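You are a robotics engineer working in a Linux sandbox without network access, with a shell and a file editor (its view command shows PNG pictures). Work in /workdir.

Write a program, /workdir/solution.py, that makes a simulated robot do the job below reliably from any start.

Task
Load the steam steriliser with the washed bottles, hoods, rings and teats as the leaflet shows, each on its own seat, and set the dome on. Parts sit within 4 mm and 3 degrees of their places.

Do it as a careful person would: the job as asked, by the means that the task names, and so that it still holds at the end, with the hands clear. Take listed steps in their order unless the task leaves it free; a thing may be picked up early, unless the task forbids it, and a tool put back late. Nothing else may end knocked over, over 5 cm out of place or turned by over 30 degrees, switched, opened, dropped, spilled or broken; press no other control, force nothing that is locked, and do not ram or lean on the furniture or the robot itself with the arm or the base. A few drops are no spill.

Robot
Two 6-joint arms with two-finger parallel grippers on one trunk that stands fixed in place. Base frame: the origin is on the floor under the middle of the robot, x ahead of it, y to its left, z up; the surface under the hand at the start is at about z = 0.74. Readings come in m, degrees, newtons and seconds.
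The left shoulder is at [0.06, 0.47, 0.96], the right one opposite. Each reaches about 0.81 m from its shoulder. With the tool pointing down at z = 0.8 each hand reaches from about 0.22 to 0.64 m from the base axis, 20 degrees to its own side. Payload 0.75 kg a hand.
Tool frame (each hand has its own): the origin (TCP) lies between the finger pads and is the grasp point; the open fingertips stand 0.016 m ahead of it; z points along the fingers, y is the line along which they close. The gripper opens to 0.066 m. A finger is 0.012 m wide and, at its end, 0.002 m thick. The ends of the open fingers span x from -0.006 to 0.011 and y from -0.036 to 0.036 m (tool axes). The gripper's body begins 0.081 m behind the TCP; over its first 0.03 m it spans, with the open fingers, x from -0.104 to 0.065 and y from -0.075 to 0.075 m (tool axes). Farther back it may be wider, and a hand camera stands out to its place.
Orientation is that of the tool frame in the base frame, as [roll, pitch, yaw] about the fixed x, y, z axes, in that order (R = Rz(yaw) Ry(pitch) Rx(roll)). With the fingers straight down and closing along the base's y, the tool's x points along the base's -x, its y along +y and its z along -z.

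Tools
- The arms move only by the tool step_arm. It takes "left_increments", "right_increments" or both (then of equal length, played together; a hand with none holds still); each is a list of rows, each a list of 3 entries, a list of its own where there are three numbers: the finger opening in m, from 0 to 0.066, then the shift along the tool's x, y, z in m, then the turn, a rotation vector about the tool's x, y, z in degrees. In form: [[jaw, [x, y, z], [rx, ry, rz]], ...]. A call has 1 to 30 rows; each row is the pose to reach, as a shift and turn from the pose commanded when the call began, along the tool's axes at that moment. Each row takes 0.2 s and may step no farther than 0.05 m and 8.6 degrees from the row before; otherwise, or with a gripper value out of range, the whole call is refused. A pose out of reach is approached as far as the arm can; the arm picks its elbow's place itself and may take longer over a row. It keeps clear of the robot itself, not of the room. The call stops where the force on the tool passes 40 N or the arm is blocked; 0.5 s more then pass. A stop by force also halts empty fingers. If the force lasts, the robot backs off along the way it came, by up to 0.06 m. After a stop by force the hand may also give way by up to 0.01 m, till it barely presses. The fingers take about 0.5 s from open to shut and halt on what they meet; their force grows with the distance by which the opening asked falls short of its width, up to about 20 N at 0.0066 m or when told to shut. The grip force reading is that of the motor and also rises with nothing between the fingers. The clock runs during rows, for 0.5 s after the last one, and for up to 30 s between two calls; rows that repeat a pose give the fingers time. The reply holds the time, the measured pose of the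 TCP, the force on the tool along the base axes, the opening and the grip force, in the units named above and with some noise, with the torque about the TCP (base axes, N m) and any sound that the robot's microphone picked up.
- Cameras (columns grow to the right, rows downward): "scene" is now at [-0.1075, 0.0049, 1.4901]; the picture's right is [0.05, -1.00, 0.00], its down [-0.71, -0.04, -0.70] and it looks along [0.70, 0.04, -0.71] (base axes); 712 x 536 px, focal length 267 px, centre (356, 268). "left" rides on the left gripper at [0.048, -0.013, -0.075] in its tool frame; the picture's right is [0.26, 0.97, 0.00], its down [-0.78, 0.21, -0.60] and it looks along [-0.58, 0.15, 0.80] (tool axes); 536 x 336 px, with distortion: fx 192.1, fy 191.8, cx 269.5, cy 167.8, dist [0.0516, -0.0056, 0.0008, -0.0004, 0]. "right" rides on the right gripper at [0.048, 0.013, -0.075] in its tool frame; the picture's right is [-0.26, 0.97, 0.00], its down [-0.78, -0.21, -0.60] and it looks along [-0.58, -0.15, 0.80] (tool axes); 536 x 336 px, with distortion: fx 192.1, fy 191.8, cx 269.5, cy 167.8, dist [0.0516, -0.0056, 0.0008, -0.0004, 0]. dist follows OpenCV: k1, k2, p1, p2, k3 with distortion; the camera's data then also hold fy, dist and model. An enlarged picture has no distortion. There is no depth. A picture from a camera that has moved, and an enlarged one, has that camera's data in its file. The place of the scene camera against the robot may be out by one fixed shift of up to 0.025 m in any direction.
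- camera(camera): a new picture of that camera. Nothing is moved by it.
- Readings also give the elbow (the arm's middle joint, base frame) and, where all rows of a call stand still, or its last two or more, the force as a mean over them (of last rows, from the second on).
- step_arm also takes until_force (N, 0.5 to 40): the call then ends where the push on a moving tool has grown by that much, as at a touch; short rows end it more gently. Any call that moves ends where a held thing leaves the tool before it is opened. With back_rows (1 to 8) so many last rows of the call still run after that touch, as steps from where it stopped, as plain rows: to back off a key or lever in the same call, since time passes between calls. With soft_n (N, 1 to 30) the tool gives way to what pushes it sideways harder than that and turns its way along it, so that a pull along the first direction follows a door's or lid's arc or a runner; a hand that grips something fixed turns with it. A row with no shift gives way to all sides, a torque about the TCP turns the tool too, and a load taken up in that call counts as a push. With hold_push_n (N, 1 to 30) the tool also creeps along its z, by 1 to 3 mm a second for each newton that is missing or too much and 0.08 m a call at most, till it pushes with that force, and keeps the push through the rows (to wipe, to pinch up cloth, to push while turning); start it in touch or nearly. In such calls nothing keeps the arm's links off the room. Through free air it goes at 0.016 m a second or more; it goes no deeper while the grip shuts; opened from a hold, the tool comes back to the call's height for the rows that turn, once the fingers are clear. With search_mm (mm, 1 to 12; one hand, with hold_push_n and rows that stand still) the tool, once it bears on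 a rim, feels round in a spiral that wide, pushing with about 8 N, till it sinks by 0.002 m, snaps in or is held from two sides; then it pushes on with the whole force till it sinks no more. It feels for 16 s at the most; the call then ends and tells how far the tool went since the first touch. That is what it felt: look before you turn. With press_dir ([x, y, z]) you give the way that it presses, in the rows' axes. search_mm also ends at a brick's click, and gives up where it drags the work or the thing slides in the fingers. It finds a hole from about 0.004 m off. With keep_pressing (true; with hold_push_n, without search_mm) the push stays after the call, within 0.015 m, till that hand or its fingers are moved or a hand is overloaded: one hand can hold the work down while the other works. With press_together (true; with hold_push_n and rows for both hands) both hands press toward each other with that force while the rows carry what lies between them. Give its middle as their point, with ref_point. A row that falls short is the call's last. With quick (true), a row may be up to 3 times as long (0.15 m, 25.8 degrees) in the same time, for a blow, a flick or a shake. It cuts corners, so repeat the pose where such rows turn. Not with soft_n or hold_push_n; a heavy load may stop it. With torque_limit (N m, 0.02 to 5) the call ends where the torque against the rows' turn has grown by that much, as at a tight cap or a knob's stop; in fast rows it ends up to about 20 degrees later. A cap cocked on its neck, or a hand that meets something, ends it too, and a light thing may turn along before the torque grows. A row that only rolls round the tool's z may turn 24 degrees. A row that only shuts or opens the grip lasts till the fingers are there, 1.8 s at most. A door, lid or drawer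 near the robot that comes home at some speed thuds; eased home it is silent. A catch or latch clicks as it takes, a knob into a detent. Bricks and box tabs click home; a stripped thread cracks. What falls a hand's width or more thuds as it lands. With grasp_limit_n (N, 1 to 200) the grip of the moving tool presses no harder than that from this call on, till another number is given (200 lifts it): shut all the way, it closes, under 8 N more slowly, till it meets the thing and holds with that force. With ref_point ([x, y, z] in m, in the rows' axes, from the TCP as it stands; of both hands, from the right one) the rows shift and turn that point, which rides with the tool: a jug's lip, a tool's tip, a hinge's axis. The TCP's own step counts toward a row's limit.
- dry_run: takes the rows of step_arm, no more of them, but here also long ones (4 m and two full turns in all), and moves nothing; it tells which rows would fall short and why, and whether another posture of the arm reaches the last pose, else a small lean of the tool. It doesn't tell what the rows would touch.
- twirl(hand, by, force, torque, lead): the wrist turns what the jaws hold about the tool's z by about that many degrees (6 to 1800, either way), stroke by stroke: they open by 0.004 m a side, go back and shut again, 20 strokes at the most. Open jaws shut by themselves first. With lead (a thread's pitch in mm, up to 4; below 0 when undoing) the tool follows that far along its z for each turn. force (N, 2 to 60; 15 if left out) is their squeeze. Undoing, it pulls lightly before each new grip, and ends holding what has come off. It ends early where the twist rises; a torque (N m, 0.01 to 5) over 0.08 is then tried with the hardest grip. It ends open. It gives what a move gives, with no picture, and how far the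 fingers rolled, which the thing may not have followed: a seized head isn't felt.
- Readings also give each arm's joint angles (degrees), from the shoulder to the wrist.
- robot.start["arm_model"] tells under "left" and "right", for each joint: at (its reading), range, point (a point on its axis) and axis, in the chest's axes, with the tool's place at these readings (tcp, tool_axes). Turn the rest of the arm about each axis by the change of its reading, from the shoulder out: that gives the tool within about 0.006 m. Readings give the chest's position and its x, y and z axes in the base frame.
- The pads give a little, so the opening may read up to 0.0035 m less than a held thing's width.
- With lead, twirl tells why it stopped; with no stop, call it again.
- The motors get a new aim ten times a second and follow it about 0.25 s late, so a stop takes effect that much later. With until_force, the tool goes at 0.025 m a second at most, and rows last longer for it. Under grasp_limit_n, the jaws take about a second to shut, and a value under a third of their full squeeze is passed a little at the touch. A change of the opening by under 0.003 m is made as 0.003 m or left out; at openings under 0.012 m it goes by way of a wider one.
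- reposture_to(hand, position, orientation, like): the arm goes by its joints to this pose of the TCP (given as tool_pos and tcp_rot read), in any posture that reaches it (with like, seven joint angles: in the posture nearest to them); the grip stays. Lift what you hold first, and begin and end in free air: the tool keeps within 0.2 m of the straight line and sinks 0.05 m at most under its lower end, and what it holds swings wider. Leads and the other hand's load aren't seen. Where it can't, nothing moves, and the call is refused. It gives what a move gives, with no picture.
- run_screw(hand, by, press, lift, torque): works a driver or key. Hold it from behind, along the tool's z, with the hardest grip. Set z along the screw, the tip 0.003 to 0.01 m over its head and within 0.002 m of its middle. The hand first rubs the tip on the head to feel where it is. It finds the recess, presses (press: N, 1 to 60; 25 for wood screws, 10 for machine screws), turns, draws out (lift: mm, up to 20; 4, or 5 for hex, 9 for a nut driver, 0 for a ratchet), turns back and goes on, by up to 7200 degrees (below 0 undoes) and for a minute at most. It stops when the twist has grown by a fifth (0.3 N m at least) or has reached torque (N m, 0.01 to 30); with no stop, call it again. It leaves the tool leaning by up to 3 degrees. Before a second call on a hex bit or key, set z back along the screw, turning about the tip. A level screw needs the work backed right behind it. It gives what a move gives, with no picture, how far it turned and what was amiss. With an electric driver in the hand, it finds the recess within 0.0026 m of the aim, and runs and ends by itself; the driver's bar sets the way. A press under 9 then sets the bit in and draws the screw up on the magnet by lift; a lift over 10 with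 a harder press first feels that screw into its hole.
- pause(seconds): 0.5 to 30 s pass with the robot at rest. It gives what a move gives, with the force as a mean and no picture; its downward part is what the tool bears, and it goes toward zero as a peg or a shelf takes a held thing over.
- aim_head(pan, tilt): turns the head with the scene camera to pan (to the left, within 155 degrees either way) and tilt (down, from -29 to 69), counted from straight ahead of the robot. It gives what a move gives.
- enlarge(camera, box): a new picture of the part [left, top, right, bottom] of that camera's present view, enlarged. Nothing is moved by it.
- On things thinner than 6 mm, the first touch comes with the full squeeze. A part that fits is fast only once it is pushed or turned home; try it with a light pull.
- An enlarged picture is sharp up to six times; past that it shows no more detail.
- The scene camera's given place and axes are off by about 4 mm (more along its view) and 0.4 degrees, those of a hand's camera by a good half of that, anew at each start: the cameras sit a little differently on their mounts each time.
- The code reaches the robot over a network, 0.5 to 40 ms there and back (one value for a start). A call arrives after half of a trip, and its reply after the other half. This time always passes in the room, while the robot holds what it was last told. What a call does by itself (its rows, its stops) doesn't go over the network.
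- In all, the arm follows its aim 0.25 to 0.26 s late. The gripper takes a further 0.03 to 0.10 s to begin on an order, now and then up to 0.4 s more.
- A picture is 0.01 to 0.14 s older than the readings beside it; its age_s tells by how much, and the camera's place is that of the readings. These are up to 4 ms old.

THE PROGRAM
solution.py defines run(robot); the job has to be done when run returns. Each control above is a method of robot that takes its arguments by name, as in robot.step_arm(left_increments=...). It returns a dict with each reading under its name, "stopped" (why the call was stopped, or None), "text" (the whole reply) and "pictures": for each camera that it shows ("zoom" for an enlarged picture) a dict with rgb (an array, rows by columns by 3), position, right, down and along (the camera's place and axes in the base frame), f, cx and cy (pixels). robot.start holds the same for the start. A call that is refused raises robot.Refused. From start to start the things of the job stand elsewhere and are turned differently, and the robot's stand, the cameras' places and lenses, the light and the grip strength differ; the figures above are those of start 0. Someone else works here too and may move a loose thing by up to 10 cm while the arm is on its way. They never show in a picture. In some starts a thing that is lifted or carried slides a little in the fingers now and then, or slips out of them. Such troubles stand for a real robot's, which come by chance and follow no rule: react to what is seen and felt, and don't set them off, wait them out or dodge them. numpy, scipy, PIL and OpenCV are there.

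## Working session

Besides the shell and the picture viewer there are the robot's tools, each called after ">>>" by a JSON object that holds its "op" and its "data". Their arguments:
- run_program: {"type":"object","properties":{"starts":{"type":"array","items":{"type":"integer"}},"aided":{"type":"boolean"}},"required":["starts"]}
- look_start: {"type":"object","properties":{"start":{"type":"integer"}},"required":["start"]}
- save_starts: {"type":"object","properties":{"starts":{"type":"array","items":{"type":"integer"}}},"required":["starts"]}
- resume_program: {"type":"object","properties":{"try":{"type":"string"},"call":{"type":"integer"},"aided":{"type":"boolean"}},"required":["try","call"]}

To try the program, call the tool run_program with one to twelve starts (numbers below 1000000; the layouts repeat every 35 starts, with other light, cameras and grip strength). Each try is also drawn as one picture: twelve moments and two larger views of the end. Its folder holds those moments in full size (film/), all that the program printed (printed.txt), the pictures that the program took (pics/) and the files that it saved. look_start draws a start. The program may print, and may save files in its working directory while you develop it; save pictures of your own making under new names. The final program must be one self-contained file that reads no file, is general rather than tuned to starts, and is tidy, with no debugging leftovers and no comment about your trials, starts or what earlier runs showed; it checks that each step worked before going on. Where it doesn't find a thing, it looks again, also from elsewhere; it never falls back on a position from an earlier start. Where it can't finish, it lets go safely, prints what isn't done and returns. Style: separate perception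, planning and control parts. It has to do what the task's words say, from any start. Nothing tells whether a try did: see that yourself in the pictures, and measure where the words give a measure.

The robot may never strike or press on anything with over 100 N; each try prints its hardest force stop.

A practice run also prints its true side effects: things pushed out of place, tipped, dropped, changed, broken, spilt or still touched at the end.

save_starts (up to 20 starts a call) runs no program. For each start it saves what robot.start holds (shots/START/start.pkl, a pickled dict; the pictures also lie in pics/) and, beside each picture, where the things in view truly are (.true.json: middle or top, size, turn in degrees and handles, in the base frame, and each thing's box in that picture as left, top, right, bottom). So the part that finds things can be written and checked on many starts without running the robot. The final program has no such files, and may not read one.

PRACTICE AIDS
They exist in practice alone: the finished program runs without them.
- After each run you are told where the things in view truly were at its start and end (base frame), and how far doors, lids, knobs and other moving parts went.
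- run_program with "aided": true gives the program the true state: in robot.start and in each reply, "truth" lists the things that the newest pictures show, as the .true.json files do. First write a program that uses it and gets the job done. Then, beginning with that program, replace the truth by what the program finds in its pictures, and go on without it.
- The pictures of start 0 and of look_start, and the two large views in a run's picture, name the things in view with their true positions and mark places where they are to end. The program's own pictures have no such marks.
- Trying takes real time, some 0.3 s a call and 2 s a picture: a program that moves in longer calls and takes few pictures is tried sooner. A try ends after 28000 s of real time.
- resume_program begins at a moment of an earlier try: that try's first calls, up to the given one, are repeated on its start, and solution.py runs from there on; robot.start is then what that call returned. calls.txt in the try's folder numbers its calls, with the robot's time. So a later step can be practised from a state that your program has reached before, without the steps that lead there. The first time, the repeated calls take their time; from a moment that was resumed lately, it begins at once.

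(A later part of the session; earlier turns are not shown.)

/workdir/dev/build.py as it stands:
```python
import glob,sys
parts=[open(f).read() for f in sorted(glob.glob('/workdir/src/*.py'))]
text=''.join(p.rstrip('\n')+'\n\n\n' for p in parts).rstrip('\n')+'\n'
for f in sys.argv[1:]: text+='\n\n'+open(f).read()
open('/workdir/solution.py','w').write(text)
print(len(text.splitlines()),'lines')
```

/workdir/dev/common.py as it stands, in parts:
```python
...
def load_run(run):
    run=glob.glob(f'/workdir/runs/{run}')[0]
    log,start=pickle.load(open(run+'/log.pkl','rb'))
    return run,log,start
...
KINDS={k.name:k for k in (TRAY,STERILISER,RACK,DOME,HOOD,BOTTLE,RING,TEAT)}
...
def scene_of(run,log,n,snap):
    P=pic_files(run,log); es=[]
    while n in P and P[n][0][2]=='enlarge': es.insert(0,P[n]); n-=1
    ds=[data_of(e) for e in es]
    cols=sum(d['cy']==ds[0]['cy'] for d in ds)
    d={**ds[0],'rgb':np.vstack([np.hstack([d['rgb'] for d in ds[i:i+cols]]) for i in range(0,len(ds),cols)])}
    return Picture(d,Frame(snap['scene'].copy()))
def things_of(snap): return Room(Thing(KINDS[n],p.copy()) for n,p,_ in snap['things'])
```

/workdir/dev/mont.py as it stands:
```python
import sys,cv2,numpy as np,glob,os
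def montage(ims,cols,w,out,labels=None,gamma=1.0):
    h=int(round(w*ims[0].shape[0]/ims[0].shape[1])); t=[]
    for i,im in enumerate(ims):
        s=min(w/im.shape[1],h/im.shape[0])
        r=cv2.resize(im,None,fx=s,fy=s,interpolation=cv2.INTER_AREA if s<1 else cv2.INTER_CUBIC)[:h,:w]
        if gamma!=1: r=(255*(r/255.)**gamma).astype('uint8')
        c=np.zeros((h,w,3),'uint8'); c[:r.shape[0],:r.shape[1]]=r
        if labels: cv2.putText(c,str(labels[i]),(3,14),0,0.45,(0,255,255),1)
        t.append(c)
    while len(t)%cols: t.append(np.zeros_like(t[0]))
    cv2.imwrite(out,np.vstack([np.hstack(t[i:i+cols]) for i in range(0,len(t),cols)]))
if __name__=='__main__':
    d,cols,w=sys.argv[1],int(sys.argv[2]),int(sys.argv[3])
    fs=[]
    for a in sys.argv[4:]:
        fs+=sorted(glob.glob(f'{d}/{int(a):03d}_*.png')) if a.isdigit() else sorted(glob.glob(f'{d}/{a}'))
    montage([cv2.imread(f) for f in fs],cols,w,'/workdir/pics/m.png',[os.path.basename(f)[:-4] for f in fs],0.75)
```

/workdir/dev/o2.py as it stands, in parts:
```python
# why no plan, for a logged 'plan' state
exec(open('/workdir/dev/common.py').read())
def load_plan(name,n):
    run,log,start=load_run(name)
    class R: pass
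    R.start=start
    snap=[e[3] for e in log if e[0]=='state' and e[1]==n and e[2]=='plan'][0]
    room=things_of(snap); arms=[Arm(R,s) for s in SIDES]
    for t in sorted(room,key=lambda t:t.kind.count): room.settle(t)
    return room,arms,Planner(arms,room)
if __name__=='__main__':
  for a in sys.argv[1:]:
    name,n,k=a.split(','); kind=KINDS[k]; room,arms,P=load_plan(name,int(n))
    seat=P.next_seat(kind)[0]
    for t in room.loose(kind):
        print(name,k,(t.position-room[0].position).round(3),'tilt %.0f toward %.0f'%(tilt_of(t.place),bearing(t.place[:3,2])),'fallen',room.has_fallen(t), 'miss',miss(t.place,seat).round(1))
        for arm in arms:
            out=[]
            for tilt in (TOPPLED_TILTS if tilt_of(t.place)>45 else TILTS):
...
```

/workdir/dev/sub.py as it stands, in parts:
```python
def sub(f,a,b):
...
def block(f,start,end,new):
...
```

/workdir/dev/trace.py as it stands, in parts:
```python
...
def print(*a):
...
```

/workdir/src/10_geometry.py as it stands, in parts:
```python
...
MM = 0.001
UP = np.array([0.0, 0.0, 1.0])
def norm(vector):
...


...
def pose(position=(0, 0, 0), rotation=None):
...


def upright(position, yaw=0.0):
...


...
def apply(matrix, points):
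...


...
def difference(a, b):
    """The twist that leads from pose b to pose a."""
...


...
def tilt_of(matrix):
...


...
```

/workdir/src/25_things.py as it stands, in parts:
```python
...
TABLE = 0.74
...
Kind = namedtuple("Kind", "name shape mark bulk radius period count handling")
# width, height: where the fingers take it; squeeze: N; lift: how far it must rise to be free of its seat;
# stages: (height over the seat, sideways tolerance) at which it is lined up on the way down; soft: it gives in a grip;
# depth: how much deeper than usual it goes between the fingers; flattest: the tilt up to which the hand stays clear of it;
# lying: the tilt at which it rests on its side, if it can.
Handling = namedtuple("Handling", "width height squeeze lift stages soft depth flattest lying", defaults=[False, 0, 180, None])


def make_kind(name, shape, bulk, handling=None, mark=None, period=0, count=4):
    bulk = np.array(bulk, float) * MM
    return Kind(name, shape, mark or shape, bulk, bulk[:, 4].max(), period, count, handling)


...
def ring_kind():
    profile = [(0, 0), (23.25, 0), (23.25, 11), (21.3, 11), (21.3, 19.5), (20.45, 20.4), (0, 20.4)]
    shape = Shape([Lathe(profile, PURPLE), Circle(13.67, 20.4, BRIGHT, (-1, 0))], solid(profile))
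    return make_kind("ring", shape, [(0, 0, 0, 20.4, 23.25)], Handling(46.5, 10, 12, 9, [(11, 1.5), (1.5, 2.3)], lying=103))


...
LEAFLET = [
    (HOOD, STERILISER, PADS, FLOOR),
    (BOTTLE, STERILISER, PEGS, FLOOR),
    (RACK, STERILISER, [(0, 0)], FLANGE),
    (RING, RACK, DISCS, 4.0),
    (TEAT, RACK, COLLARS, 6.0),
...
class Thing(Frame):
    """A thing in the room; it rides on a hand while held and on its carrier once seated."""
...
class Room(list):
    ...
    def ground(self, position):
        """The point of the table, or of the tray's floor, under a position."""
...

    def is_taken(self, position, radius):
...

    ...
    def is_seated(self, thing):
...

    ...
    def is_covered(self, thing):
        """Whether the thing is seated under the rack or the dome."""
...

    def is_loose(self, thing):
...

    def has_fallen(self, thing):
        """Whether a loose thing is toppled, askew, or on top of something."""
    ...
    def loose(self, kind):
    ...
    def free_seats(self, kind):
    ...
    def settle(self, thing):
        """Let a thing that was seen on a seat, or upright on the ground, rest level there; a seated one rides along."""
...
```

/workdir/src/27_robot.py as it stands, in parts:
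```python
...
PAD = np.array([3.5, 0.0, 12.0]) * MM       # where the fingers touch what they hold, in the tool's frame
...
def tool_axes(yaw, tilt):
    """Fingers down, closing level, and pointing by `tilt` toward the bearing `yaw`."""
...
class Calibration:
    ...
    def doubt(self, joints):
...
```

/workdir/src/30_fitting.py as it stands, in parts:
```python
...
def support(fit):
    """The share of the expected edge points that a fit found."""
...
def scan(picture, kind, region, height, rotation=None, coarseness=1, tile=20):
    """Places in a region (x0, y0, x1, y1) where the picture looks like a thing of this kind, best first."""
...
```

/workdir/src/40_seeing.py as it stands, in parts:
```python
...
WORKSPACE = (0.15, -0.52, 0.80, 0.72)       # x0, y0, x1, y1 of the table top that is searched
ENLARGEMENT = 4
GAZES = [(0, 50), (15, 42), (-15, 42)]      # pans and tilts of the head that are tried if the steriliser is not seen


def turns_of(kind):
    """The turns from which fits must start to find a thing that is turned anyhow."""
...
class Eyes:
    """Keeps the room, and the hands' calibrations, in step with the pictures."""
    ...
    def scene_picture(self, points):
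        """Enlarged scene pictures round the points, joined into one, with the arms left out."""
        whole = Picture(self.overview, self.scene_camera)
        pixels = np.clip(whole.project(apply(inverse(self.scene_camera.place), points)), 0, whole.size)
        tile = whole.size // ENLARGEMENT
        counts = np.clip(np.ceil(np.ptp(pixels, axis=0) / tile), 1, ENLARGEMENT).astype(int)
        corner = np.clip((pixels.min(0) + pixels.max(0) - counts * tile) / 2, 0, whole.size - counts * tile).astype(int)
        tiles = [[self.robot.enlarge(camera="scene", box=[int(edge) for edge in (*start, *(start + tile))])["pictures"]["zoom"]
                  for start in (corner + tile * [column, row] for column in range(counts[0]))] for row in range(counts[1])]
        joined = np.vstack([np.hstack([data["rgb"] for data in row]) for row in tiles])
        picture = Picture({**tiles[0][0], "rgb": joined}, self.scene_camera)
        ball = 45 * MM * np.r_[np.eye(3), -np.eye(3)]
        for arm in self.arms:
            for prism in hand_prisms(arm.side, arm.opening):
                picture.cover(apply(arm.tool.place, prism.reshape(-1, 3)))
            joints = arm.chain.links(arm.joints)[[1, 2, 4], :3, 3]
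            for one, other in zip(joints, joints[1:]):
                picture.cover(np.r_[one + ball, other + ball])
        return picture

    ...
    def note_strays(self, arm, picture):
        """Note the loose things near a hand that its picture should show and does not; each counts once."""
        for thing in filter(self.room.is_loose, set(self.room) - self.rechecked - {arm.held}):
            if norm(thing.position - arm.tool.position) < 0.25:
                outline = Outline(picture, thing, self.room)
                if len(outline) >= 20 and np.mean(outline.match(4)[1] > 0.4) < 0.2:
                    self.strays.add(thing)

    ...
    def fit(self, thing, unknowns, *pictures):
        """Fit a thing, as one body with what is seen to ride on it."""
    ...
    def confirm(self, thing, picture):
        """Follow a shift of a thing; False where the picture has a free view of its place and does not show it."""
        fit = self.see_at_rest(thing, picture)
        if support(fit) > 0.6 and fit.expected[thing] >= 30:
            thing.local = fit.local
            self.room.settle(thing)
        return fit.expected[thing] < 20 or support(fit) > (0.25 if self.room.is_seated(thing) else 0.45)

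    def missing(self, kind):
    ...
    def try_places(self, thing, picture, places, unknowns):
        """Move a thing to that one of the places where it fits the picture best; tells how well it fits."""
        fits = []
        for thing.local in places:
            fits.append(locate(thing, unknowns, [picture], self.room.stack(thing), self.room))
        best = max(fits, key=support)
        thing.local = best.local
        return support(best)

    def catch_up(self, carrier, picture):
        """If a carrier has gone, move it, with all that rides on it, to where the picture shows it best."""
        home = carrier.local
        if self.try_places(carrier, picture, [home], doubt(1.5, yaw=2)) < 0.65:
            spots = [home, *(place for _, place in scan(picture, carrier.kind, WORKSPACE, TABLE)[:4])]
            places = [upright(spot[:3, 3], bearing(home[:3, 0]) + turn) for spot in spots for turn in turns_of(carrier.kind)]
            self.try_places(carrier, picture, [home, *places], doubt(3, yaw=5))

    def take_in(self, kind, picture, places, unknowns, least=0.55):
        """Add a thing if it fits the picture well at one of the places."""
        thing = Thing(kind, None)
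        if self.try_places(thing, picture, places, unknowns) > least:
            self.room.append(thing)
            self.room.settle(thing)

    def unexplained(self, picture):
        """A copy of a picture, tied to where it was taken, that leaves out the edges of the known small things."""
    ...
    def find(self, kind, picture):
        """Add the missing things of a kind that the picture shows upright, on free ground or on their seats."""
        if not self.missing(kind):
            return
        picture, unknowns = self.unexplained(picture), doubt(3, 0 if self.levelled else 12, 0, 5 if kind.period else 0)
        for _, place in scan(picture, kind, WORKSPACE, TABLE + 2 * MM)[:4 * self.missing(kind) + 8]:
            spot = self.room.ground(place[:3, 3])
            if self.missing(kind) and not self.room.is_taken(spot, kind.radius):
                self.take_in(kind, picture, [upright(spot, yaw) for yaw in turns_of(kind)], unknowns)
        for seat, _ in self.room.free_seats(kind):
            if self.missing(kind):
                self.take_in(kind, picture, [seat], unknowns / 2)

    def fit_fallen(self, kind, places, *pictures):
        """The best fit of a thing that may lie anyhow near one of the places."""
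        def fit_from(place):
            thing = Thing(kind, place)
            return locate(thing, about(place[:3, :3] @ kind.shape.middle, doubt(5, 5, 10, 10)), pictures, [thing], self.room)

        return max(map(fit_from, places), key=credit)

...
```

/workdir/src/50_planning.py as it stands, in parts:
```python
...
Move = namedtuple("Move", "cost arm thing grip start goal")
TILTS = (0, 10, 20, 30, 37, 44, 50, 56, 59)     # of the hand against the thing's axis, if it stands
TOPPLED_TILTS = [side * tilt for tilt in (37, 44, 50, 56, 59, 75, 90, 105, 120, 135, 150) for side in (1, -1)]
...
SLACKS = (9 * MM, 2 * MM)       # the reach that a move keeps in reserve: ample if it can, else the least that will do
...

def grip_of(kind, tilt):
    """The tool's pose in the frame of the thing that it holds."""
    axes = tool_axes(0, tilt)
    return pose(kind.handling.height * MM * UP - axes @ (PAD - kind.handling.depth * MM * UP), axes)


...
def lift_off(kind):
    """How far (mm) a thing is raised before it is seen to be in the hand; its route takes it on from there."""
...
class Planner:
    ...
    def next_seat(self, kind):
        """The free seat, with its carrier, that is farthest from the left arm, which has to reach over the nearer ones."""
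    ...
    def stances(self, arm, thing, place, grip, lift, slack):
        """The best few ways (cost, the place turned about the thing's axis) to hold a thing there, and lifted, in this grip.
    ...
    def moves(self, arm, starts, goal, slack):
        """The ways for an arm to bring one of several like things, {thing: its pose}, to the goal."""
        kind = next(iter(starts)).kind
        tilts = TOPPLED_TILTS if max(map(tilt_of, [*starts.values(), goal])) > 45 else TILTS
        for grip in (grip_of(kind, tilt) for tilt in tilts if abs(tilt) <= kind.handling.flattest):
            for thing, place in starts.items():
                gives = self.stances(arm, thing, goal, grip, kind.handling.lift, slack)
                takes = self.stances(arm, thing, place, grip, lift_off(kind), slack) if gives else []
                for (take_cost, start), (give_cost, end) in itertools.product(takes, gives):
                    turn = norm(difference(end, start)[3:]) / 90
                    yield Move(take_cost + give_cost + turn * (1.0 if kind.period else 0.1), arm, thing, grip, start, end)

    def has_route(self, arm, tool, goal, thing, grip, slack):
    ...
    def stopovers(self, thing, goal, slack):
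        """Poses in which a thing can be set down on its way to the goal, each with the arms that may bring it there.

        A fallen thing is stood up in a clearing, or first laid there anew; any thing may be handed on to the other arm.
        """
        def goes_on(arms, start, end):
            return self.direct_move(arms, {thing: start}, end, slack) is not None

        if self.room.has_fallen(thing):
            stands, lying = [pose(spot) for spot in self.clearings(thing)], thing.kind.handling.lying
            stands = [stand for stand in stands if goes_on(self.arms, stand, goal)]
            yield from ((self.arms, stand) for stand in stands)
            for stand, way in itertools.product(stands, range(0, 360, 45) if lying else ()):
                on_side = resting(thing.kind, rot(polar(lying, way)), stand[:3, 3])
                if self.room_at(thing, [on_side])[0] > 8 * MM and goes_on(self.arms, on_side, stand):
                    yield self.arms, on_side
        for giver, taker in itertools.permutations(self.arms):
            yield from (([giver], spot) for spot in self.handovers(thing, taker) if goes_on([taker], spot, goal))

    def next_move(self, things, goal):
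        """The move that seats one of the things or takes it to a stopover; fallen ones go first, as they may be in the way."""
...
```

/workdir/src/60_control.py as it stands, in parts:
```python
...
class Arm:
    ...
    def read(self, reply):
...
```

```bash
cd /workdir && cp -r src old/src_ctx12a && cat > /tmp/e.py <<'EOF'
exec(open('/workdir/dev/sub.py').read())
f='src/40_seeing.py'
sub(f,"ball = 45 * MM * np.r_[np.eye(3), -np.eye(3)]","box = 45 * MM * np.array(list(itertools.product((-1, 1), repeat=3)))")
sub(f,"np.r_[one + ball, other + ball]","np.r_[one + box, other + box]")
sub(f,'''where it fits the picture best; tells how well it fits."""''','''where it fits the picture best; tells that fit."""''')
sub(f,"        return support(best)\n","        return best\n")
sub(f,"if self.try_places(carrier, picture, [home], doubt(1.5, yaw=2)) < 0.65:","if support(self.try_places(carrier, picture, [home], doubt(1.5, yaw=2))) < 0.65:")
sub(f,'''        if self.try_places(thing, picture, places, unknowns) > least:
''','''        fit = self.try_places(thing, picture, places, unknowns)
        if support(fit) > least and fit.found[thing] >= FEW_POINTS:
''')
sub(f,"fit.expected[thing] < 20 or","fit.expected[thing] < FEW_POINTS or")
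sub(f,"if len(outline) >= 20 and","if len(outline) >= FEW_POINTS and")
sub(f,"ENLARGEMENT = 4\n","ENLARGEMENT = 4\nFEW_POINTS = 20     # with fewer edge points in view, a picture tells nothing about a thing\n")
block(f,"        for _, place in scan(picture, kind, WORKSPACE, TABLE + 2 * MM)","    def fit_fallen",'''        for seat, _ in self.room.free_seats(kind):
            if self.missing(kind):
                self.take_in(kind, picture, [seat], unknowns / 2)
        for _, place in scan(picture, kind, WORKSPACE, TABLE + 2 * MM)[:4 * self.missing(kind) + 8]:
            spot = self.room.ground(place[:3, 3])
            if self.missing(kind) and not self.room.is_taken(spot, kind.radius):
                self.take_in(kind, picture, [upright(spot, yaw) for yaw in turns_of(kind)], unknowns)

''')
EOF
python3 /tmp/e.py; cat dev/sub.py; grep -n -A16 "def find(" src/40_seeing.py
```

```text
def sub(f,a,b):
    f='/workdir/'+f; s=open(f).read(); assert s.count(a)==1,(f,s.count(a),a); open(f,'w').write(s.replace(a,b))
def block(f,start,end,new):
    f='/workdir/'+f; s=open(f).read(); assert s.count(start)==1,(f,start); i=s.index(start); j=s.index(end,i+1) if end else len(s); open(f,'w').write(s[:i]+new+s[j:])
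198:    def find(self, kind, picture):
199-        """Add the missing things of a kind that the picture shows upright, on free ground or on their seats."""
200-        if not self.missing(kind):
201-            return
202-        picture, unknowns = self.unexplained(picture), doubt(3, 0 if self.levelled else 12, 0, 5 if kind.period else 0)
203-        for seat, _ in self.room.free_seats(kind):
204-            if self.missing(kind):
205-                self.take_in(kind, picture, [seat], unknowns / 2)
206-        for _, place in scan(picture, kind, WORKSPACE, TABLE + 2 * MM)[:4 * self.missing(kind) + 8]:
207-            spot = self.room.ground(place[:3, 3])
208-            if self.missing(kind) and not self.room.is_taken(spot, kind.radius):
209-                self.take_in(kind, picture, [upright(spot, yaw) for yaw in turns_of(kind)], unknowns)
210-
211-    def fit_fallen(self, kind, places, *pictures):
212-        """The best fit of a thing that may lie anyhow near one of the places."""
213-        def fit_from(place):
214-            thing = Thing(kind, place)
```

```bash
cd /workdir && cat > dev/o5.py <<'EOF'
# phantoms: hide each seated small thing of a survey from the room, and see what ground fits it gives rise to
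exec(open('/workdir/dev/common.py').read())
for a in sys.argv[1:]:
    name,n=a.split(','); run,log,start=load_run(name)
    es=[e for e in log if e[0]=='state' and e[2]=='survey']; e=es[int(n)]; pic=scene_of(run,log,e[1],e[3]); room=things_of(e[3])
    for t in sorted(room,key=lambda t:t.kind.count): room.settle(t)
    E=Eyes.__new__(Eyes); E.room=room; out=[]
    for t in [t for t in room if t.kind.count>1 and room.is_seated(t) and not room.is_covered(t)]:
        room.remove(t); p=E.unexplained(pic); kind=t.kind; worst=(0,0)
        for _,place in scan(p,kind,WORKSPACE,TABLE+2*MM)[:12]:
            spot=room.ground(place[:3,3])
            if not room.is_taken(spot,kind.radius):
                u=Thing(kind,None); f=E.try_places(u,p,[upright(spot)],doubt(3))
                if support(f)>.5: worst=max(worst,(f.found[u],f.expected[u]))
        room.append(t); out.append('%s %d/%d'%(kind.name[:2],*worst))
    print(a,*out,flush=True)
EOF
python3 dev/o5.py 036_start107,1 036_start107,2 036_start107,-3 036_start107,-2 036_start58,1 036_start58,2 036_start58,-3 036_start58,-2 035_start105,-3 035_start105,-2 035_start110,-2 035_start113,-2 035_start119,-2 035_start124,-2
```

```text
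036_start107,1 ho 0/0 ho 0/0 ho 0/0 ho 0/0
036_start107,2 bo 0/0 bo 0/0 bo 36/54 bo 0/0 ho 0/0 ho 0/0 ho 0/0 ho 0/0
036_start107,-3 ri 12/12 ri 0/0 ri 0/0 ri 8/8
036_start107,-2 ri 12/12 ri 0/0 ri 0/0 ri 9/9 te 0/0 te 0/0 te 0/0 te 0/0
036_start58,1 ho 0/0 ho 0/0 ho 0/0 ho 0/0
036_start58,2 bo 37/53 bo 0/0 bo 0/0 bo 0/0 ho 0/0 ho 0/0 ho 0/0 ho 0/0
036_start58,-3 ri 0/0 ri 13/14 ri 0/0 ri 20/37
036_start58,-2 ri 0/0 ri 14/14 ri 0/0 te 25/42 te 23/38 te 0/0 te 0/0 ri 19/37
035_start105,-3 ri 13/15 ri 0/0 ri 0/0 ri 0/0
035_start105,-2 ri 13/15 ri 0/0 ri 0/0 ri 0/0 te 0/0 te 7/12 te 0/0 te 8/12
035_start110,-2 ri 17/22 ri 19/22 ri 17/22 ri 17/22 te 8/15 te 31/48 te 0/0 te 0/0
035_start113,-2 ri 12/12 ri 14/14 ri 0/0 ri 12/12 te 0/0 te 0/0 te 0/0 te 0/0
035_start119,-2 ri 9/9 ri 9/9 ri 18/24 ri 25/48 te 8/15 te 0/0 te 7/12 te 0/0
035_start124,-2 ri 13/22 ri 13/22 ri 14/18 ri 13/22 te 0/0 te 0/0 te 0/0 te 0/0
```

```bash
cd /workdir && cat > dev/o6.py <<'EOF'
# support of empty seats
exec(open('/workdir/dev/common.py').read())
worst={}
for r in sorted(glob.glob('/workdir/runs/'+sys.argv[1])):
  run,log,start=load_run(os.path.basename(r))
  for e in [e for e in log if e[0]=='state' and e[2]=='survey']:
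    pic=scene_of(run,log,e[1],e[3]); room=things_of(e[3])
    for t in sorted(room,key=lambda t:t.kind.count): room.settle(t)
    E=Eyes.__new__(Eyes); E.room=room; p=E.unexplained(pic)
    for kind,*_ in LEAFLET:
        for seat,_ in room.free_seats(kind):
            u=Thing(kind,None); f=E.try_places(u,p,[seat],doubt(1.5,0,0,2.5 if kind.period else 0))
            if f.found[u]>=10: worst[kind.name]=max(worst.get(kind.name,(0,)),(round(support(f),2),f.found[u],os.path.basename(r),e[1]))
print(worst)
EOF
python3 dev/o6.py '036*' & python3 dev/o6.py '03[45]*'; wait
```

```text
{'hood': (0.22, 11, '036_start58', 10), 'rack': (0.08, 51, '036_start60', 152), 'teat': (0.29, 29, '036_start58', 138), 'dome': (0.27, 68, '036_start60', 10), 'ring': (0.13, 13, '036_start58', 308)}
{'rack': (0.69, 175, '034_start126', 659), 'teat': (0.29, 29, '035_start105', 138), 'dome': (0.25, 56, '035_start105', 138), 'ring': (0.12, 12, '035_start124', 312)}
```

```bash
cd /workdir && grep -E "SURVEY|SETBACK" runs/034_start126/trace.txt | cut -c1-140 | tail -8; cat > /tmp/e.py <<'EOF'
exec(open('/workdir/dev/sub.py').read())
f='src/25_things.py'
block(f,"# width, height: where the fingers","def make_kind",'''# width, height: where the fingers take it; squeeze: N; lift: how far it must rise to be free of its seat;
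# stages: (height over the seat, sideways tolerance) at which it is lined up on the way down; soft: it gives in a grip;
# depth: how much deeper than usual it goes between the fingers; flattest: the tilt up to which the hand stays clear of it;
# lying: the tilt at which it rests on its side, if it can; rises: how much higher it may be taken in a tight spot.
Handling = namedtuple("Handling", "width height squeeze lift stages soft depth flattest lying rises",
                      defaults=[False, 0, 180, None, ()])


''')
sub(f,'''    return make_kind("ring", shape, [(0, 0, 0, 20.4, 23.25)], Handling(46.5, 10, 12, 9, [(11, 1.5), (1.5, 2.3)], lying=103))''',
'''    return make_kind("ring", shape, [(0, 0, 0, 20.4, 23.25)],
                     Handling(46.5, 10, 12, 9, [(11, 1.5), (1.5, 2.3)], lying=103, rises=(4, -4)))''')
f='src/50_planning.py'
sub(f,'''def grip_of(kind, tilt):
    """The tool's pose in the frame of the thing that it holds."""
    axes = tool_axes(0, tilt)
    return pose(kind.handling.height * MM * UP - axes @ (PAD - kind.handling.depth * MM * UP), axes)
''','''def grip_of(kind, tilt, rise=0):
    """The tool's pose in the frame of the thing that it holds."""
    axes = tool_axes(0, tilt)
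    return pose((kind.handling.height + rise) * MM * UP - axes @ (PAD - kind.handling.depth * MM * UP), axes)


def grips(kind, places, slack):
    """The grips, each with its cost, that may serve for a thing in these poses; unusual ones only where all is tight."""
    tilts = TOPPLED_TILTS if max(map(tilt_of, places)) > 45 else TILTS
    rises = (0, *kind.handling.rises) if slack == min(SLACKS) else (0,)
    return [(abs(rise) / 2, grip_of(kind, tilt, rise))
            for rise in rises for tilt in tilts if abs(tilt) <= kind.handling.flattest]
''')
sub(f,'''        tilts = TOPPLED_TILTS if max(map(tilt_of, [*starts.values(), goal])) > 45 else TILTS
        for grip in (grip_of(kind, tilt) for tilt in tilts if abs(tilt) <= kind.handling.flattest):
''','''        for grip_cost, grip in grips(kind, [*starts.values(), goal], slack):
''')
sub(f,'''                    turn = norm(difference(end, start)[3:]) / 90
                    yield Move(take_cost + give_cost + turn * (1.0 if kind.period else 0.1), arm, thing, grip, start, end)
''','''                    turn_cost = norm(difference(end, start)[3:]) / 90 * (1.0 if kind.period else 0.1)
                    yield Move(grip_cost + take_cost + give_cost + turn_cost, arm, thing, grip, start, end)
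''')
sub(f,'''        if self.room.has_fallen(thing):
            stands, lying''','''        if not any(self.stances(arm, thing, thing.place, grip, lift_off(thing.kind), slack)
                   for arm in self.arms for _, grip in grips(thing.kind, [thing.place], slack)):
            return
        if self.room.has_fallen(thing):
            stands, lying''')
EOF
python3 /tmp/e.py; cat > dev/o7.py <<'EOF'
_n=__name__; __name__='x'
exec(open('/workdir/dev/o2.py').read())
for a in sys.argv[1:]:
    name,n,k,*rm=a.split(','); kind=KINDS[k]; room,arms,P=load_plan(name,int(n)); out=[]
    for u in [u for u in room if u.kind.name in rm and room.is_loose(u)]: room.remove(u)
    t=room.loose(kind)[0]
    for i in range(4):
        t0=time.time(); m=P.next_move([t],P.next_seat(kind)[0])
        if m is None: out.append('NONE %.0fs'%(time.time()-t0)); break
        out.append('%s g%.0f h%.0f t%.0f->%.0f (%.1f, %.0fs)'%(m.arm.side[0],180-tilt_of(m.grip),apply(m.grip,PAD)[2]*1000,tilt_of(m.start),tilt_of(m.goal),m.cost,time.time()-t0)); t.local=m.goal; room.settle(t)
        if room.is_seated(t): break
    print(a,*out,flush=True)
EOF
python3 dev/o7.py 041_start115,216,ring,hood,bottle 041_start115,216,ring 041_start117,444,teat,hood,bottle & python3 dev/o7.py 041_start118,232,ring,hood,bottle 041_start118,232,ring; wait
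```

```text
[659 851s] SURVEY 20 ste 0.85/0.85 0.1|tra 0.87/0.65 0.2|dom 0.96/0.96 0.0|rac* 0.72/0.72 1.3|rin* 0.88/0.88 0.1|rin* 0.87/0.87 0.1|rin* 0.8
[720 912s] SURVEY 20 ste 0.89/0.89 0.3|tra 0.87/0.67 0.0|dom 0.95/0.95 0.0|rac* 0.76/0.76 0.7|rin* 0.88/0.88 0.2|rin* 0.87/0.86 0.6|rin* 0.8
[730 927s] SETBACK the teat is not where it was
[740 934s] SURVEY 20 ste 0.89/0.89 0.1|tra 0.88/0.71 0.1|dom 0.95/0.95 0.0|rac* 0.77/0.78 0.1|rin* 0.88/0.88 0.1|rin* 0.88/0.86 0.2|rin* 0.8
[749 948s] SETBACK the teat is not where it was
[759 956s] SURVEY 20 ste 0.88/0.88 0.1|tra 0.86/0.69 0.0|dom 0.94/0.94 0.1|rac* 0.78/0.78 0.0|rin* 0.88/0.88 0.1|rin* 0.87/0.86 0.0|rin* 0.8
[796 999s] SURVEY 20 ste 0.88/0.88 0.1|tra 0.87/0.70 0.5|dom 0.95/0.95 0.0|rac* 0.77/0.77 0.0|rin* 0.86/0.86 0.0|rin* 0.86/0.84 0.0|rin* 0.8
[914 1123s] SURVEY 20 ste 0.58/0.59 0.3|tra 0.87/0.69 0.2|dom* 0.64/0.61 0.3
041_start115,216,ring,hood,bottle l g37 h14 t0->0 (14.7, 7s)
041_start115,216,ring NONE 13s
041_start117,444,teat,hood,bottle NONE 2s
041_start118,232,ring,hood,bottle l g150 h6 t159->103 (16.0, 49s) l g59 h10 t103->0 (5.8, 1s)
041_start118,232,ring l g135 h6 t159->103 (19.0, 61s) l g59 h10 t103->0 (9.7, 1s)
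```

```bash
cd /workdir && grep -E "SURVEY|SETBACK|PICK|REST rack" runs/034_start126/trace.txt | cut -c1-150 | sed -n '10,40p'
```

```text
[201 276s] PICK bottle left tilt 37 yaws -40 -39 (0.637 0.455 0.744) -> (0.571 -0.009 0.800)
[232 317s] PICK bottle left tilt 37 yaws -45 -69 (0.637 0.381 0.744) -> (0.570 0.092 0.800)
[260 354s] PICK bottle left tilt 37 yaws -40 -19 (0.637 0.307 0.744) -> (0.470 -0.010 0.800)
[288 391s] PICK bottle left tilt 30 yaws -25 -39 (0.637 0.233 0.744) -> (0.469 0.091 0.800)
[334 442s] SURVEY 20 ste 0.81/0.82 0.2|tra 0.88/0.69 1.4|dom 0.96/0.95 0.1|rac 0.83/0.83 0.0|rin 0.93/0.92 0.9|rin 0.94/0.94 0.8|rin 0.92/0.92 0.7|rin
[340 459s] PICK rack right tilt 56 yaws 92 91 (0.429 -0.186 0.740) -> (0.520 0.041 0.898)
[371 495s] REST rack  level 0.53 askew 0.53 n 444 (0.1 0.2 0.1 0.0) askew (0.1 0.2 0.1 0.0) sd 0.1
[382 504s] SURVEY 20 ste 0.87/0.87 0.4|tra 0.89/0.69 0.1|dom 0.95/0.95 0.0|rac* 0.83/0.83 0.3|rin 0.93/0.94 0.1|rin 0.93/0.93 0.1|rin 0.93/0.93 0.2|ri
[382 504s] PICK ring left tilt 50 yaws -90 -85 (0.481 0.456 0.744) -> (0.582 0.041 0.902)
[388 516s] SETBACK a loose thing is not seen where it was, and may be in the way
[397 521s] SURVEY 20 ste 0.87/0.87 0.2|tra 0.87/0.72 0.0|dom 0.96/0.96 0.0|rac* 0.83/0.84 0.1|rin 0.93/0.93 0.0|rin 0.95/0.95 0.1|rin 0.93/0.93 0.1|ri
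[397 521s] PICK ring left tilt 50 yaws -90 -85 (0.481 0.456 0.744) -> (0.582 0.041 0.902)
[424 559s] PICK ring left tilt 50 yaws -135 0 (0.481 0.382 0.744) -> (0.520 -0.023 0.902)
[450 595s] PICK ring left tilt 10 yaws -35 -35 (0.481 0.308 0.744) -> (0.519 0.103 0.902)
[478 631s] PICK ring left tilt 20 yaws -90 -60 (0.481 0.234 0.744) -> (0.456 0.040 0.902)
[515 671s] SURVEY 20 ste 0.85/0.85 0.2|tra 0.78/0.67 1.1|dom 0.95/0.95 0.0|rac* 0.80/0.80 0.1|rin* 0.90/0.90 0.1|rin* 0.86/0.87 0.2|rin* 0.90/0.90 0.7
[515 671s] PICK teat left tilt 37 yaws 10 -29 (0.413 0.307 0.744) -> (0.566 -0.005 0.904)
[544 708s] PICK teat left tilt 30 yaws 30 -34 (0.413 0.381 0.744) -> (0.565 0.087 0.904)
[557 726s] SETBACK the teat is not seen in the hand
[571 739s] SURVEY 20 ste 0.87/0.86 0.1|tra 0.84/0.67 0.8|dom 0.96/0.96 0.0|rac* 0.80/0.80 0.1|rin* 0.90/0.88 0.1|rin* 0.87/0.85 0.1|rin* 0.89/0.89 0.1
[571 739s] PICK teat left tilt 30 yaws 30 -34 (0.412 0.380 0.744) -> (0.565 0.087 0.904)
[599 775s] PICK teat left tilt 30 yaws -45 -54 (0.412 0.455 0.744) -> (0.474 -0.007 0.904)
[631 816s] PICK teat left tilt 10 yaws -40 -122 (0.413 0.233 0.744) -> (0.471 0.084 0.904)
[644 833s] SETBACK the teat is not seen in the hand
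[659 851s] SURVEY 20 ste 0.85/0.85 0.1|tra 0.87/0.65 0.2|dom 0.96/0.96 0.0|rac* 0.72/0.72 1.3|rin* 0.88/0.88 0.1|rin* 0.87/0.87 0.1|rin* 0.89/0.88 0.1
[659 851s] PICK rack left tilt 37 yaws -87 -89 (0.521 0.041 0.898) -> (0.520 0.041 0.898)
[709 902s] REST rack  level 0.70 askew 0.70 n 129 (0.1 0.1 0.1 0.3) askew (0.1 0.1 0.1 0.3) sd 0.1
[720 912s] SURVEY 20 ste 0.89/0.89 0.3|tra 0.87/0.67 0.0|dom 0.95/0.95 0.0|rac* 0.76/0.76 0.7|rin* 0.88/0.88 0.2|rin* 0.87/0.86 0.6|rin* 0.86/0.84 0.4
[720 912s] PICK teat left tilt 10 yaws -20 34 (0.412 0.235 0.744) -> (0.473 0.086 0.904)
[730 927s] SETBACK the teat is not where it was
[740 934s] SURVEY 20 ste 0.89/0.89 0.1|tra 0.88/0.71 0.1|dom 0.95/0.95 0.0|rac* 0.77/0.78 0.1|rin* 0.88/0.88 0.1|rin* 0.88/0.86 0.2|rin* 0.86/0.84 0.1
```

```bash
cd /workdir && sed -i 's/^MODE = .*/MODE = [0]/' dev/slip.py && python3 dev/build.py dev/hooks.py dev/trace.py dev/slip.py
```

```text
2151 lines
```

>>> {"op": "run_program", "data": {"starts": [120,121,122,123]}}

```text
start 120: the program ran to its end; ended at 548 s after 456 calls; force stops 0; side effects: none; picture: runs/042_start120/film.png
truly, at the start (base frame, m): steam steriliser middle [0.426, 0.1, 0.832], turned -90.0 degrees; purple washed hood middle [0.461, 0.516, 0.767], turned -90.0 degrees; purple washed ring middle [0.387, 0.516, 0.754], turned -90.0 degrees; purple washed bottle middle [0.543, 0.442, 0.79], turned 90.0 degrees; amber teat middle [0.319, 0.516, 0.765], turned -90.0 degrees; purple washed hood middle [0.461, 0.442, 0.767], turned -90.0 degrees; purple washed ring middle [0.387, 0.442, 0.754], turned -90.0 degrees; amber teat middle [0.319, 0.442, 0.765], turned -90.0 degrees; purple washed bottle middle [0.543, 0.516, 0.79], turned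 90.0 degrees; purple washed bottle middle [0.543, 0.368, 0.79], turned 90.0 degrees; purple washed hood middle [0.461, 0.368, 0.767], turned -90.0 degrees; purple washed ring middle [0.387, 0.368, 0.754], turned -90.0 degrees; upper rack middle [0.342, -0.143, 0.762], turned -91.0 degrees; amber teat middle [0.319, 0.368, 0.765], turned -90.0 degrees; purple washed bottle middle [0.543, 0.294, 0.79], turned 90.0 degrees; purple washed hood middle [0.461, 0.294, 0.767], turned -90.0 degrees
truly, at the end (base frame, m): steam steriliser middle [0.426, 0.1, 0.832], turned -90.0 degrees; purple washed hood middle [0.427, 0.03, 0.823], turned -14.0 degrees; purple washed ring middle [0.387, 0.516, 0.754], turned -90.0 degrees; purple washed bottle middle [0.339, 0.207, 0.767], turned -56.0 degrees; amber teat middle [0.319, 0.516, 0.765], turned -90.0 degrees; purple washed hood middle [0.489, 0.267, 0.769], turned 93.0 degrees; purple washed ring middle [0.387, 0.442, 0.754], turned -90.0 degrees; amber teat middle [0.319, 0.442, 0.765], turned -90.0 degrees; purple washed bottle middle [0.478, 0.049, 0.846], turned 105.0 degrees; purple washed bottle middle [0.374, 0.05, 0.846], turned 156.0 degrees; purple washed hood middle [0.498, 0.1, 0.823], turned -160.0 degrees; purple washed ring middle [0.387, 0.368, 0.754], turned -90.0 degrees; upper rack middle [0.342, -0.143, 0.762], turned -91.0 degrees; amber teat middle [0.319, 0.368, 0.765], turned -90.0 degrees; purple washed bottle middle [0.475, 0.152, 0.846], turned 4.0 degrees; purple washed hood middle [0.356, 0.1, 0.823], turned -77.0 degrees
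Setback: the hood is not seen in the hand.
Setback: a loose thing is not seen where it was, and may be in the way.
Setback: there is no way to bring a hood to its seat.
Setback: there is no way to bring a hood to its seat.
Setback: there is no way to bring a hood to its seat.
Setback: there is no way to bring a hood to its seat.
Setback: there is no way to bring a hood to its seat.
Not done: 1 x hood
Setback: the bottle is not seen in the hand.
Setback: a loose thing is not seen where it was, and may be in the way.
Setback: there is no way to bring a bottle to its seat.
Setback: there is no way to bring a bottle to its seat.
Setback: there is no way to bring a bottle to its seat.
Setback: there is no way to bring a bottle to its seat.
Setback: there is no way to bring a bottle to its seat.
Not done: 1 x bottle
END [456 535s] real 926

start 121: the program ran to its end; ended at 427 s after 281 calls; force stops 1, the hardest at 52 N; side effects: none; picture: runs/042_start121/film.png
truly, at the start (base frame, m): steam steriliser middle [0.426, 0.05, 0.832], turned -90.0 degrees; purple washed hood middle [0.461, 0.466, 0.767], turned -90.0 degrees; purple washed ring middle [0.393, 0.488, 0.754], turned 8.0 degrees; purple washed bottle middle [0.543, 0.392, 0.79], turned 90.0 degrees; amber teat middle [0.319, 0.466, 0.765], turned -90.0 degrees; purple washed hood middle [0.461, 0.392, 0.767], turned -90.0 degrees; purple washed ring middle [0.387, 0.392, 0.754], turned -90.0 degrees; amber teat middle [0.319, 0.392, 0.765], turned -90.0 degrees; purple washed bottle middle [0.543, 0.466, 0.79], turned 90.0 degrees; purple washed bottle middle [0.543, 0.318, 0.79], turned 90.0 degrees; purple washed hood middle [0.461, 0.318, 0.767], turned -90.0 degrees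; purple washed ring middle [0.387, 0.318, 0.754], turned -90.0 degrees; upper rack middle [0.342, -0.196, 0.762], turned -88.0 degrees; amber teat middle [0.319, 0.318, 0.765], turned -90.0 degrees; purple washed bottle middle [0.543, 0.244, 0.79], turned 90.0 degrees; purple washed hood middle [0.461, 0.244, 0.767], turned -90.0 degrees
truly, at the end (base frame, m): steam steriliser middle [0.426, 0.05, 0.832], turned -90.0 degrees; purple washed hood middle [0.426, -0.021, 0.823], turned -35.0 degrees; purple washed ring middle [0.393, 0.488, 0.754], turned 8.0 degrees; purple washed bottle middle [0.376, 0.0, 0.846], turned 120.0 degrees; amber teat middle [0.319, 0.466, 0.765], turned -90.0 degrees; purple washed hood middle [0.582, 0.123, 0.762], turned -167.0 degrees; purple washed ring middle [0.387, 0.392, 0.754], turned -90.0 degrees; amber teat middle [0.319, 0.392, 0.765], turned -90.0 degrees; purple washed bottle middle [0.475, -0.001, 0.846], turned 101.0 degrees; purple washed bottle middle [0.476, 0.101, 0.846], turned 55.0 degrees; purple washed hood middle [0.461, 0.318, 0.767], turned -90.0 degrees; purple washed ring middle [0.387, 0.318, 0.754], turned -90.0 degrees; upper rack middle [0.342, -0.196, 0.762], turned -88.0 degrees; amber teat middle [0.319, 0.318, 0.765], turned -90.0 degrees; purple washed bottle middle [0.376, 0.101, 0.846], turned 81.0 degrees; purple washed hood middle [0.461, 0.244, 0.767], turned -90.0 degrees
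Setback: the hood is not seen in the hand.
Setback: the left arm was stopped: stopped in row 17 (left hand): the force on the tool passed its limit at 52 N (the readings are from after the stop); the commanded pose is now the measured one.
Setback: the hood is not where it was.
Setback: the hood is not where it was.
Setback: the hood is not where it was.
Not done: 3 x hood
Setback: the bottle is not seen in the hand.
Setback: the bottle is not seen in the hand.
The steriliser is loaded and its dome is on.
NOTE 104 stopped in row 17 (left hand): the force on the tool passed its limit at 52 N (the readings are from after the stop); the commanded pose is now the measured one []
END [281 427s] real 584

start 122: the program ran to its end; ended at 498 s after 352 calls; force stops 0; side effects: none; picture: runs/042_start122/film.png
truly, at the start (base frame, m): steam steriliser middle [0.376, 0.05, 0.832], turned -90.0 degrees; purple washed hood middle [0.417, 0.468, 0.767], turned -87.0 degrees; purple washed ring middle [0.343, 0.463, 0.754], turned -87.0 degrees; purple washed bottle middle [0.503, 0.398, 0.79], turned 93.0 degrees; amber teat middle [0.275, 0.46, 0.765], turned -87.0 degrees; purple washed hood middle [0.421, 0.394, 0.767], turned -87.0 degrees; purple washed ring middle [0.347, 0.39, 0.754], turned -87.0 degrees; amber teat middle [0.279, 0.386, 0.765], turned -87.0 degrees; purple washed bottle middle [0.498, 0.472, 0.79], turned 93.0 degrees; purple washed bottle middle [0.507, 0.324, 0.79], turned 93.0 degrees; purple washed hood middle [0.425, 0.32, 0.767], turned -87.0 degrees; purple washed ring middle [0.351, 0.316, 0.754], turned -87.0 degrees; upper rack middle [0.296, -0.185, 0.762], turned -90.0 degrees; amber teat middle [0.283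, 0.312, 0.765], turned -87.0 degrees; purple washed bottle middle [0.511, 0.251, 0.79], turned 93.0 degrees; purple washed hood middle [0.429, 0.246, 0.767], turned -87.0 degrees
truly, at the end (base frame, m): steam steriliser middle [0.376, 0.05, 0.832], turned -90.0 degrees; purple washed hood middle [0.377, -0.021, 0.823], turned -7.0 degrees; purple washed ring middle [0.342, 0.463, 0.754], turned -87.0 degrees; purple washed bottle middle [0.473, 0.15, 0.767], turned -115.0 degrees; amber teat middle [0.275, 0.459, 0.765], turned -87.0 degrees; purple washed hood middle [0.461, 0.243, 0.766], turned 16.0 degrees; purple washed ring middle [0.347, 0.389, 0.754], turned -87.0 degrees; amber teat middle [0.279, 0.386, 0.765], turned -87.0 degrees; purple washed bottle middle [0.426, -0.002, 0.846], turned 103.0 degrees; purple washed bottle middle [0.325, 0.0, 0.846], turned 132.0 degrees; purple washed hood middle [0.425, 0.32, 0.767], turned -87.0 degrees; purple washed ring middle [0.351, 0.315, 0.754], turned -87.0 degrees; upper rack middle [0.296, -0.185, 0.762], turned -90.0 degrees; amber teat middle [0.283, 0.312, 0.765], turned -87.0 degrees; purple washed bottle middle [0.425, 0.101, 0.846], turned 67.0 degrees; purple washed hood middle [0.415, 0.267, 0.767], turned -75.0 degrees
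Setback: the hood is not seen in the hand.
Setback: a loose thing is not seen where it was, and may be in the way.
Setback: the hood is not where it was.
Setback: the hood is not where it was.
Setback: the hood is not where it was.
Not done: 3 x hood
Setback: a loose thing is not seen where it was, and may be in the way.
Setback: the bottle is not seen in the hand.
Setback: there is no way to bring a bottle to its seat.
Setback: there is no way to bring a bottle to its seat.
Setback: there is no way to bring a bottle to its seat.
Setback: there is no way to bring a bottle to its seat.
Setback: there is no way to bring a bottle to its seat.
Not done: 1 x bottle
END [352 488s] real 741

start 123: the program ran to its end; ended at 880 s after 507 calls; force stops 0; side effects: none; picture: runs/042_start123/film.png
truly, at the start (base frame, m): steam steriliser middle [0.376, 0.1, 0.832], turned -90.0 degrees; purple washed hood middle [0.421, 0.512, 0.767], turned -90.0 degrees; purple washed ring middle [0.347, 0.513, 0.754], turned -90.0 degrees; purple washed bottle middle [0.502, 0.438, 0.79], turned 90.0 degrees; amber teat middle [0.279, 0.513, 0.765], turned -90.0 degrees; purple washed hood middle [0.42, 0.438, 0.767], turned -90.0 degrees; purple washed ring middle [0.346, 0.439, 0.754], turned -90.0 degrees; amber teat middle [0.278, 0.439, 0.765], turned -90.0 degrees; purple washed bottle middle [0.503, 0.512, 0.79], turned 90.0 degrees; purple washed bottle middle [0.502, 0.364, 0.79], turned 90.0 degrees; purple washed hood middle [0.42, 0.364, 0.767], turned -90.0 degrees; purple washed ring middle [0.346, 0.365, 0.754], turned -90.0 degrees; upper rack middle [0.295, -0.147, 0.762], turned -90.0 degrees; amber teat middle [0.278, 0.365, 0.765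], turned -90.0 degrees; purple washed bottle middle [0.501, 0.29, 0.79], turned 90.0 degrees; purple washed hood middle [0.419, 0.29, 0.767], turned -90.0 degrees
truly, at the end (base frame, m): steam steriliser middle [0.376, 0.1, 0.832], turned -90.0 degrees; purple washed hood middle [0.377, 0.029, 0.823], turned 20.0 degrees; purple washed ring middle [0.347, 0.513, 0.754], turned -90.0 degrees; purple washed bottle middle [0.326, 0.151, 0.846], turned -180.0 degrees; amber teat middle [0.279, 0.513, 0.765], turned -90.0 degrees; purple washed hood middle [0.46, 0.269, 0.767], turned -167.0 degrees; purple washed ring middle [0.345, 0.44, 0.754], turned -90.0 degrees; amber teat middle [0.278, 0.439, 0.765], turned -90.0 degrees; purple washed bottle middle [0.426, 0.151, 0.846], turned 54.0 degrees; purple washed bottle middle [0.427, 0.05, 0.846], turned 119.0 degrees; purple washed hood middle [0.436, 0.361, 0.767], turned -94.0 degrees; purple washed ring middle [0.343, 0.373, 0.754], turned -91.0 degrees; upper rack middle [0.295, -0.147, 0.762], turned -90.0 degrees; amber teat middle [0.278, 0.365, 0.765], turned -90.0 degrees; purple washed bottle middle [0.325, 0.05, 0.846], turned 72.0 degrees; purple washed hood middle [0.417, 0.297, 0.767], turned -88.0 degrees
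Setback: the hood is not seen in the hand.
Setback: a loose thing is not seen where it was, and may be in the way.
Setback: a loose thing is not seen where it was, and may be in the way.
Setback: a loose thing is not seen where it was, and may be in the way.
Setback: a loose thing is not seen where it was, and may be in the way.
Not done: 3 x hood
Setback: the bottle is not seen in the hand.
Setback: a loose thing is not seen where it was, and may be in the way.
Setback: the bottle is not seen in the hand.
The steriliser is loaded and its dome is on.
END [507 880s] real 1223
```

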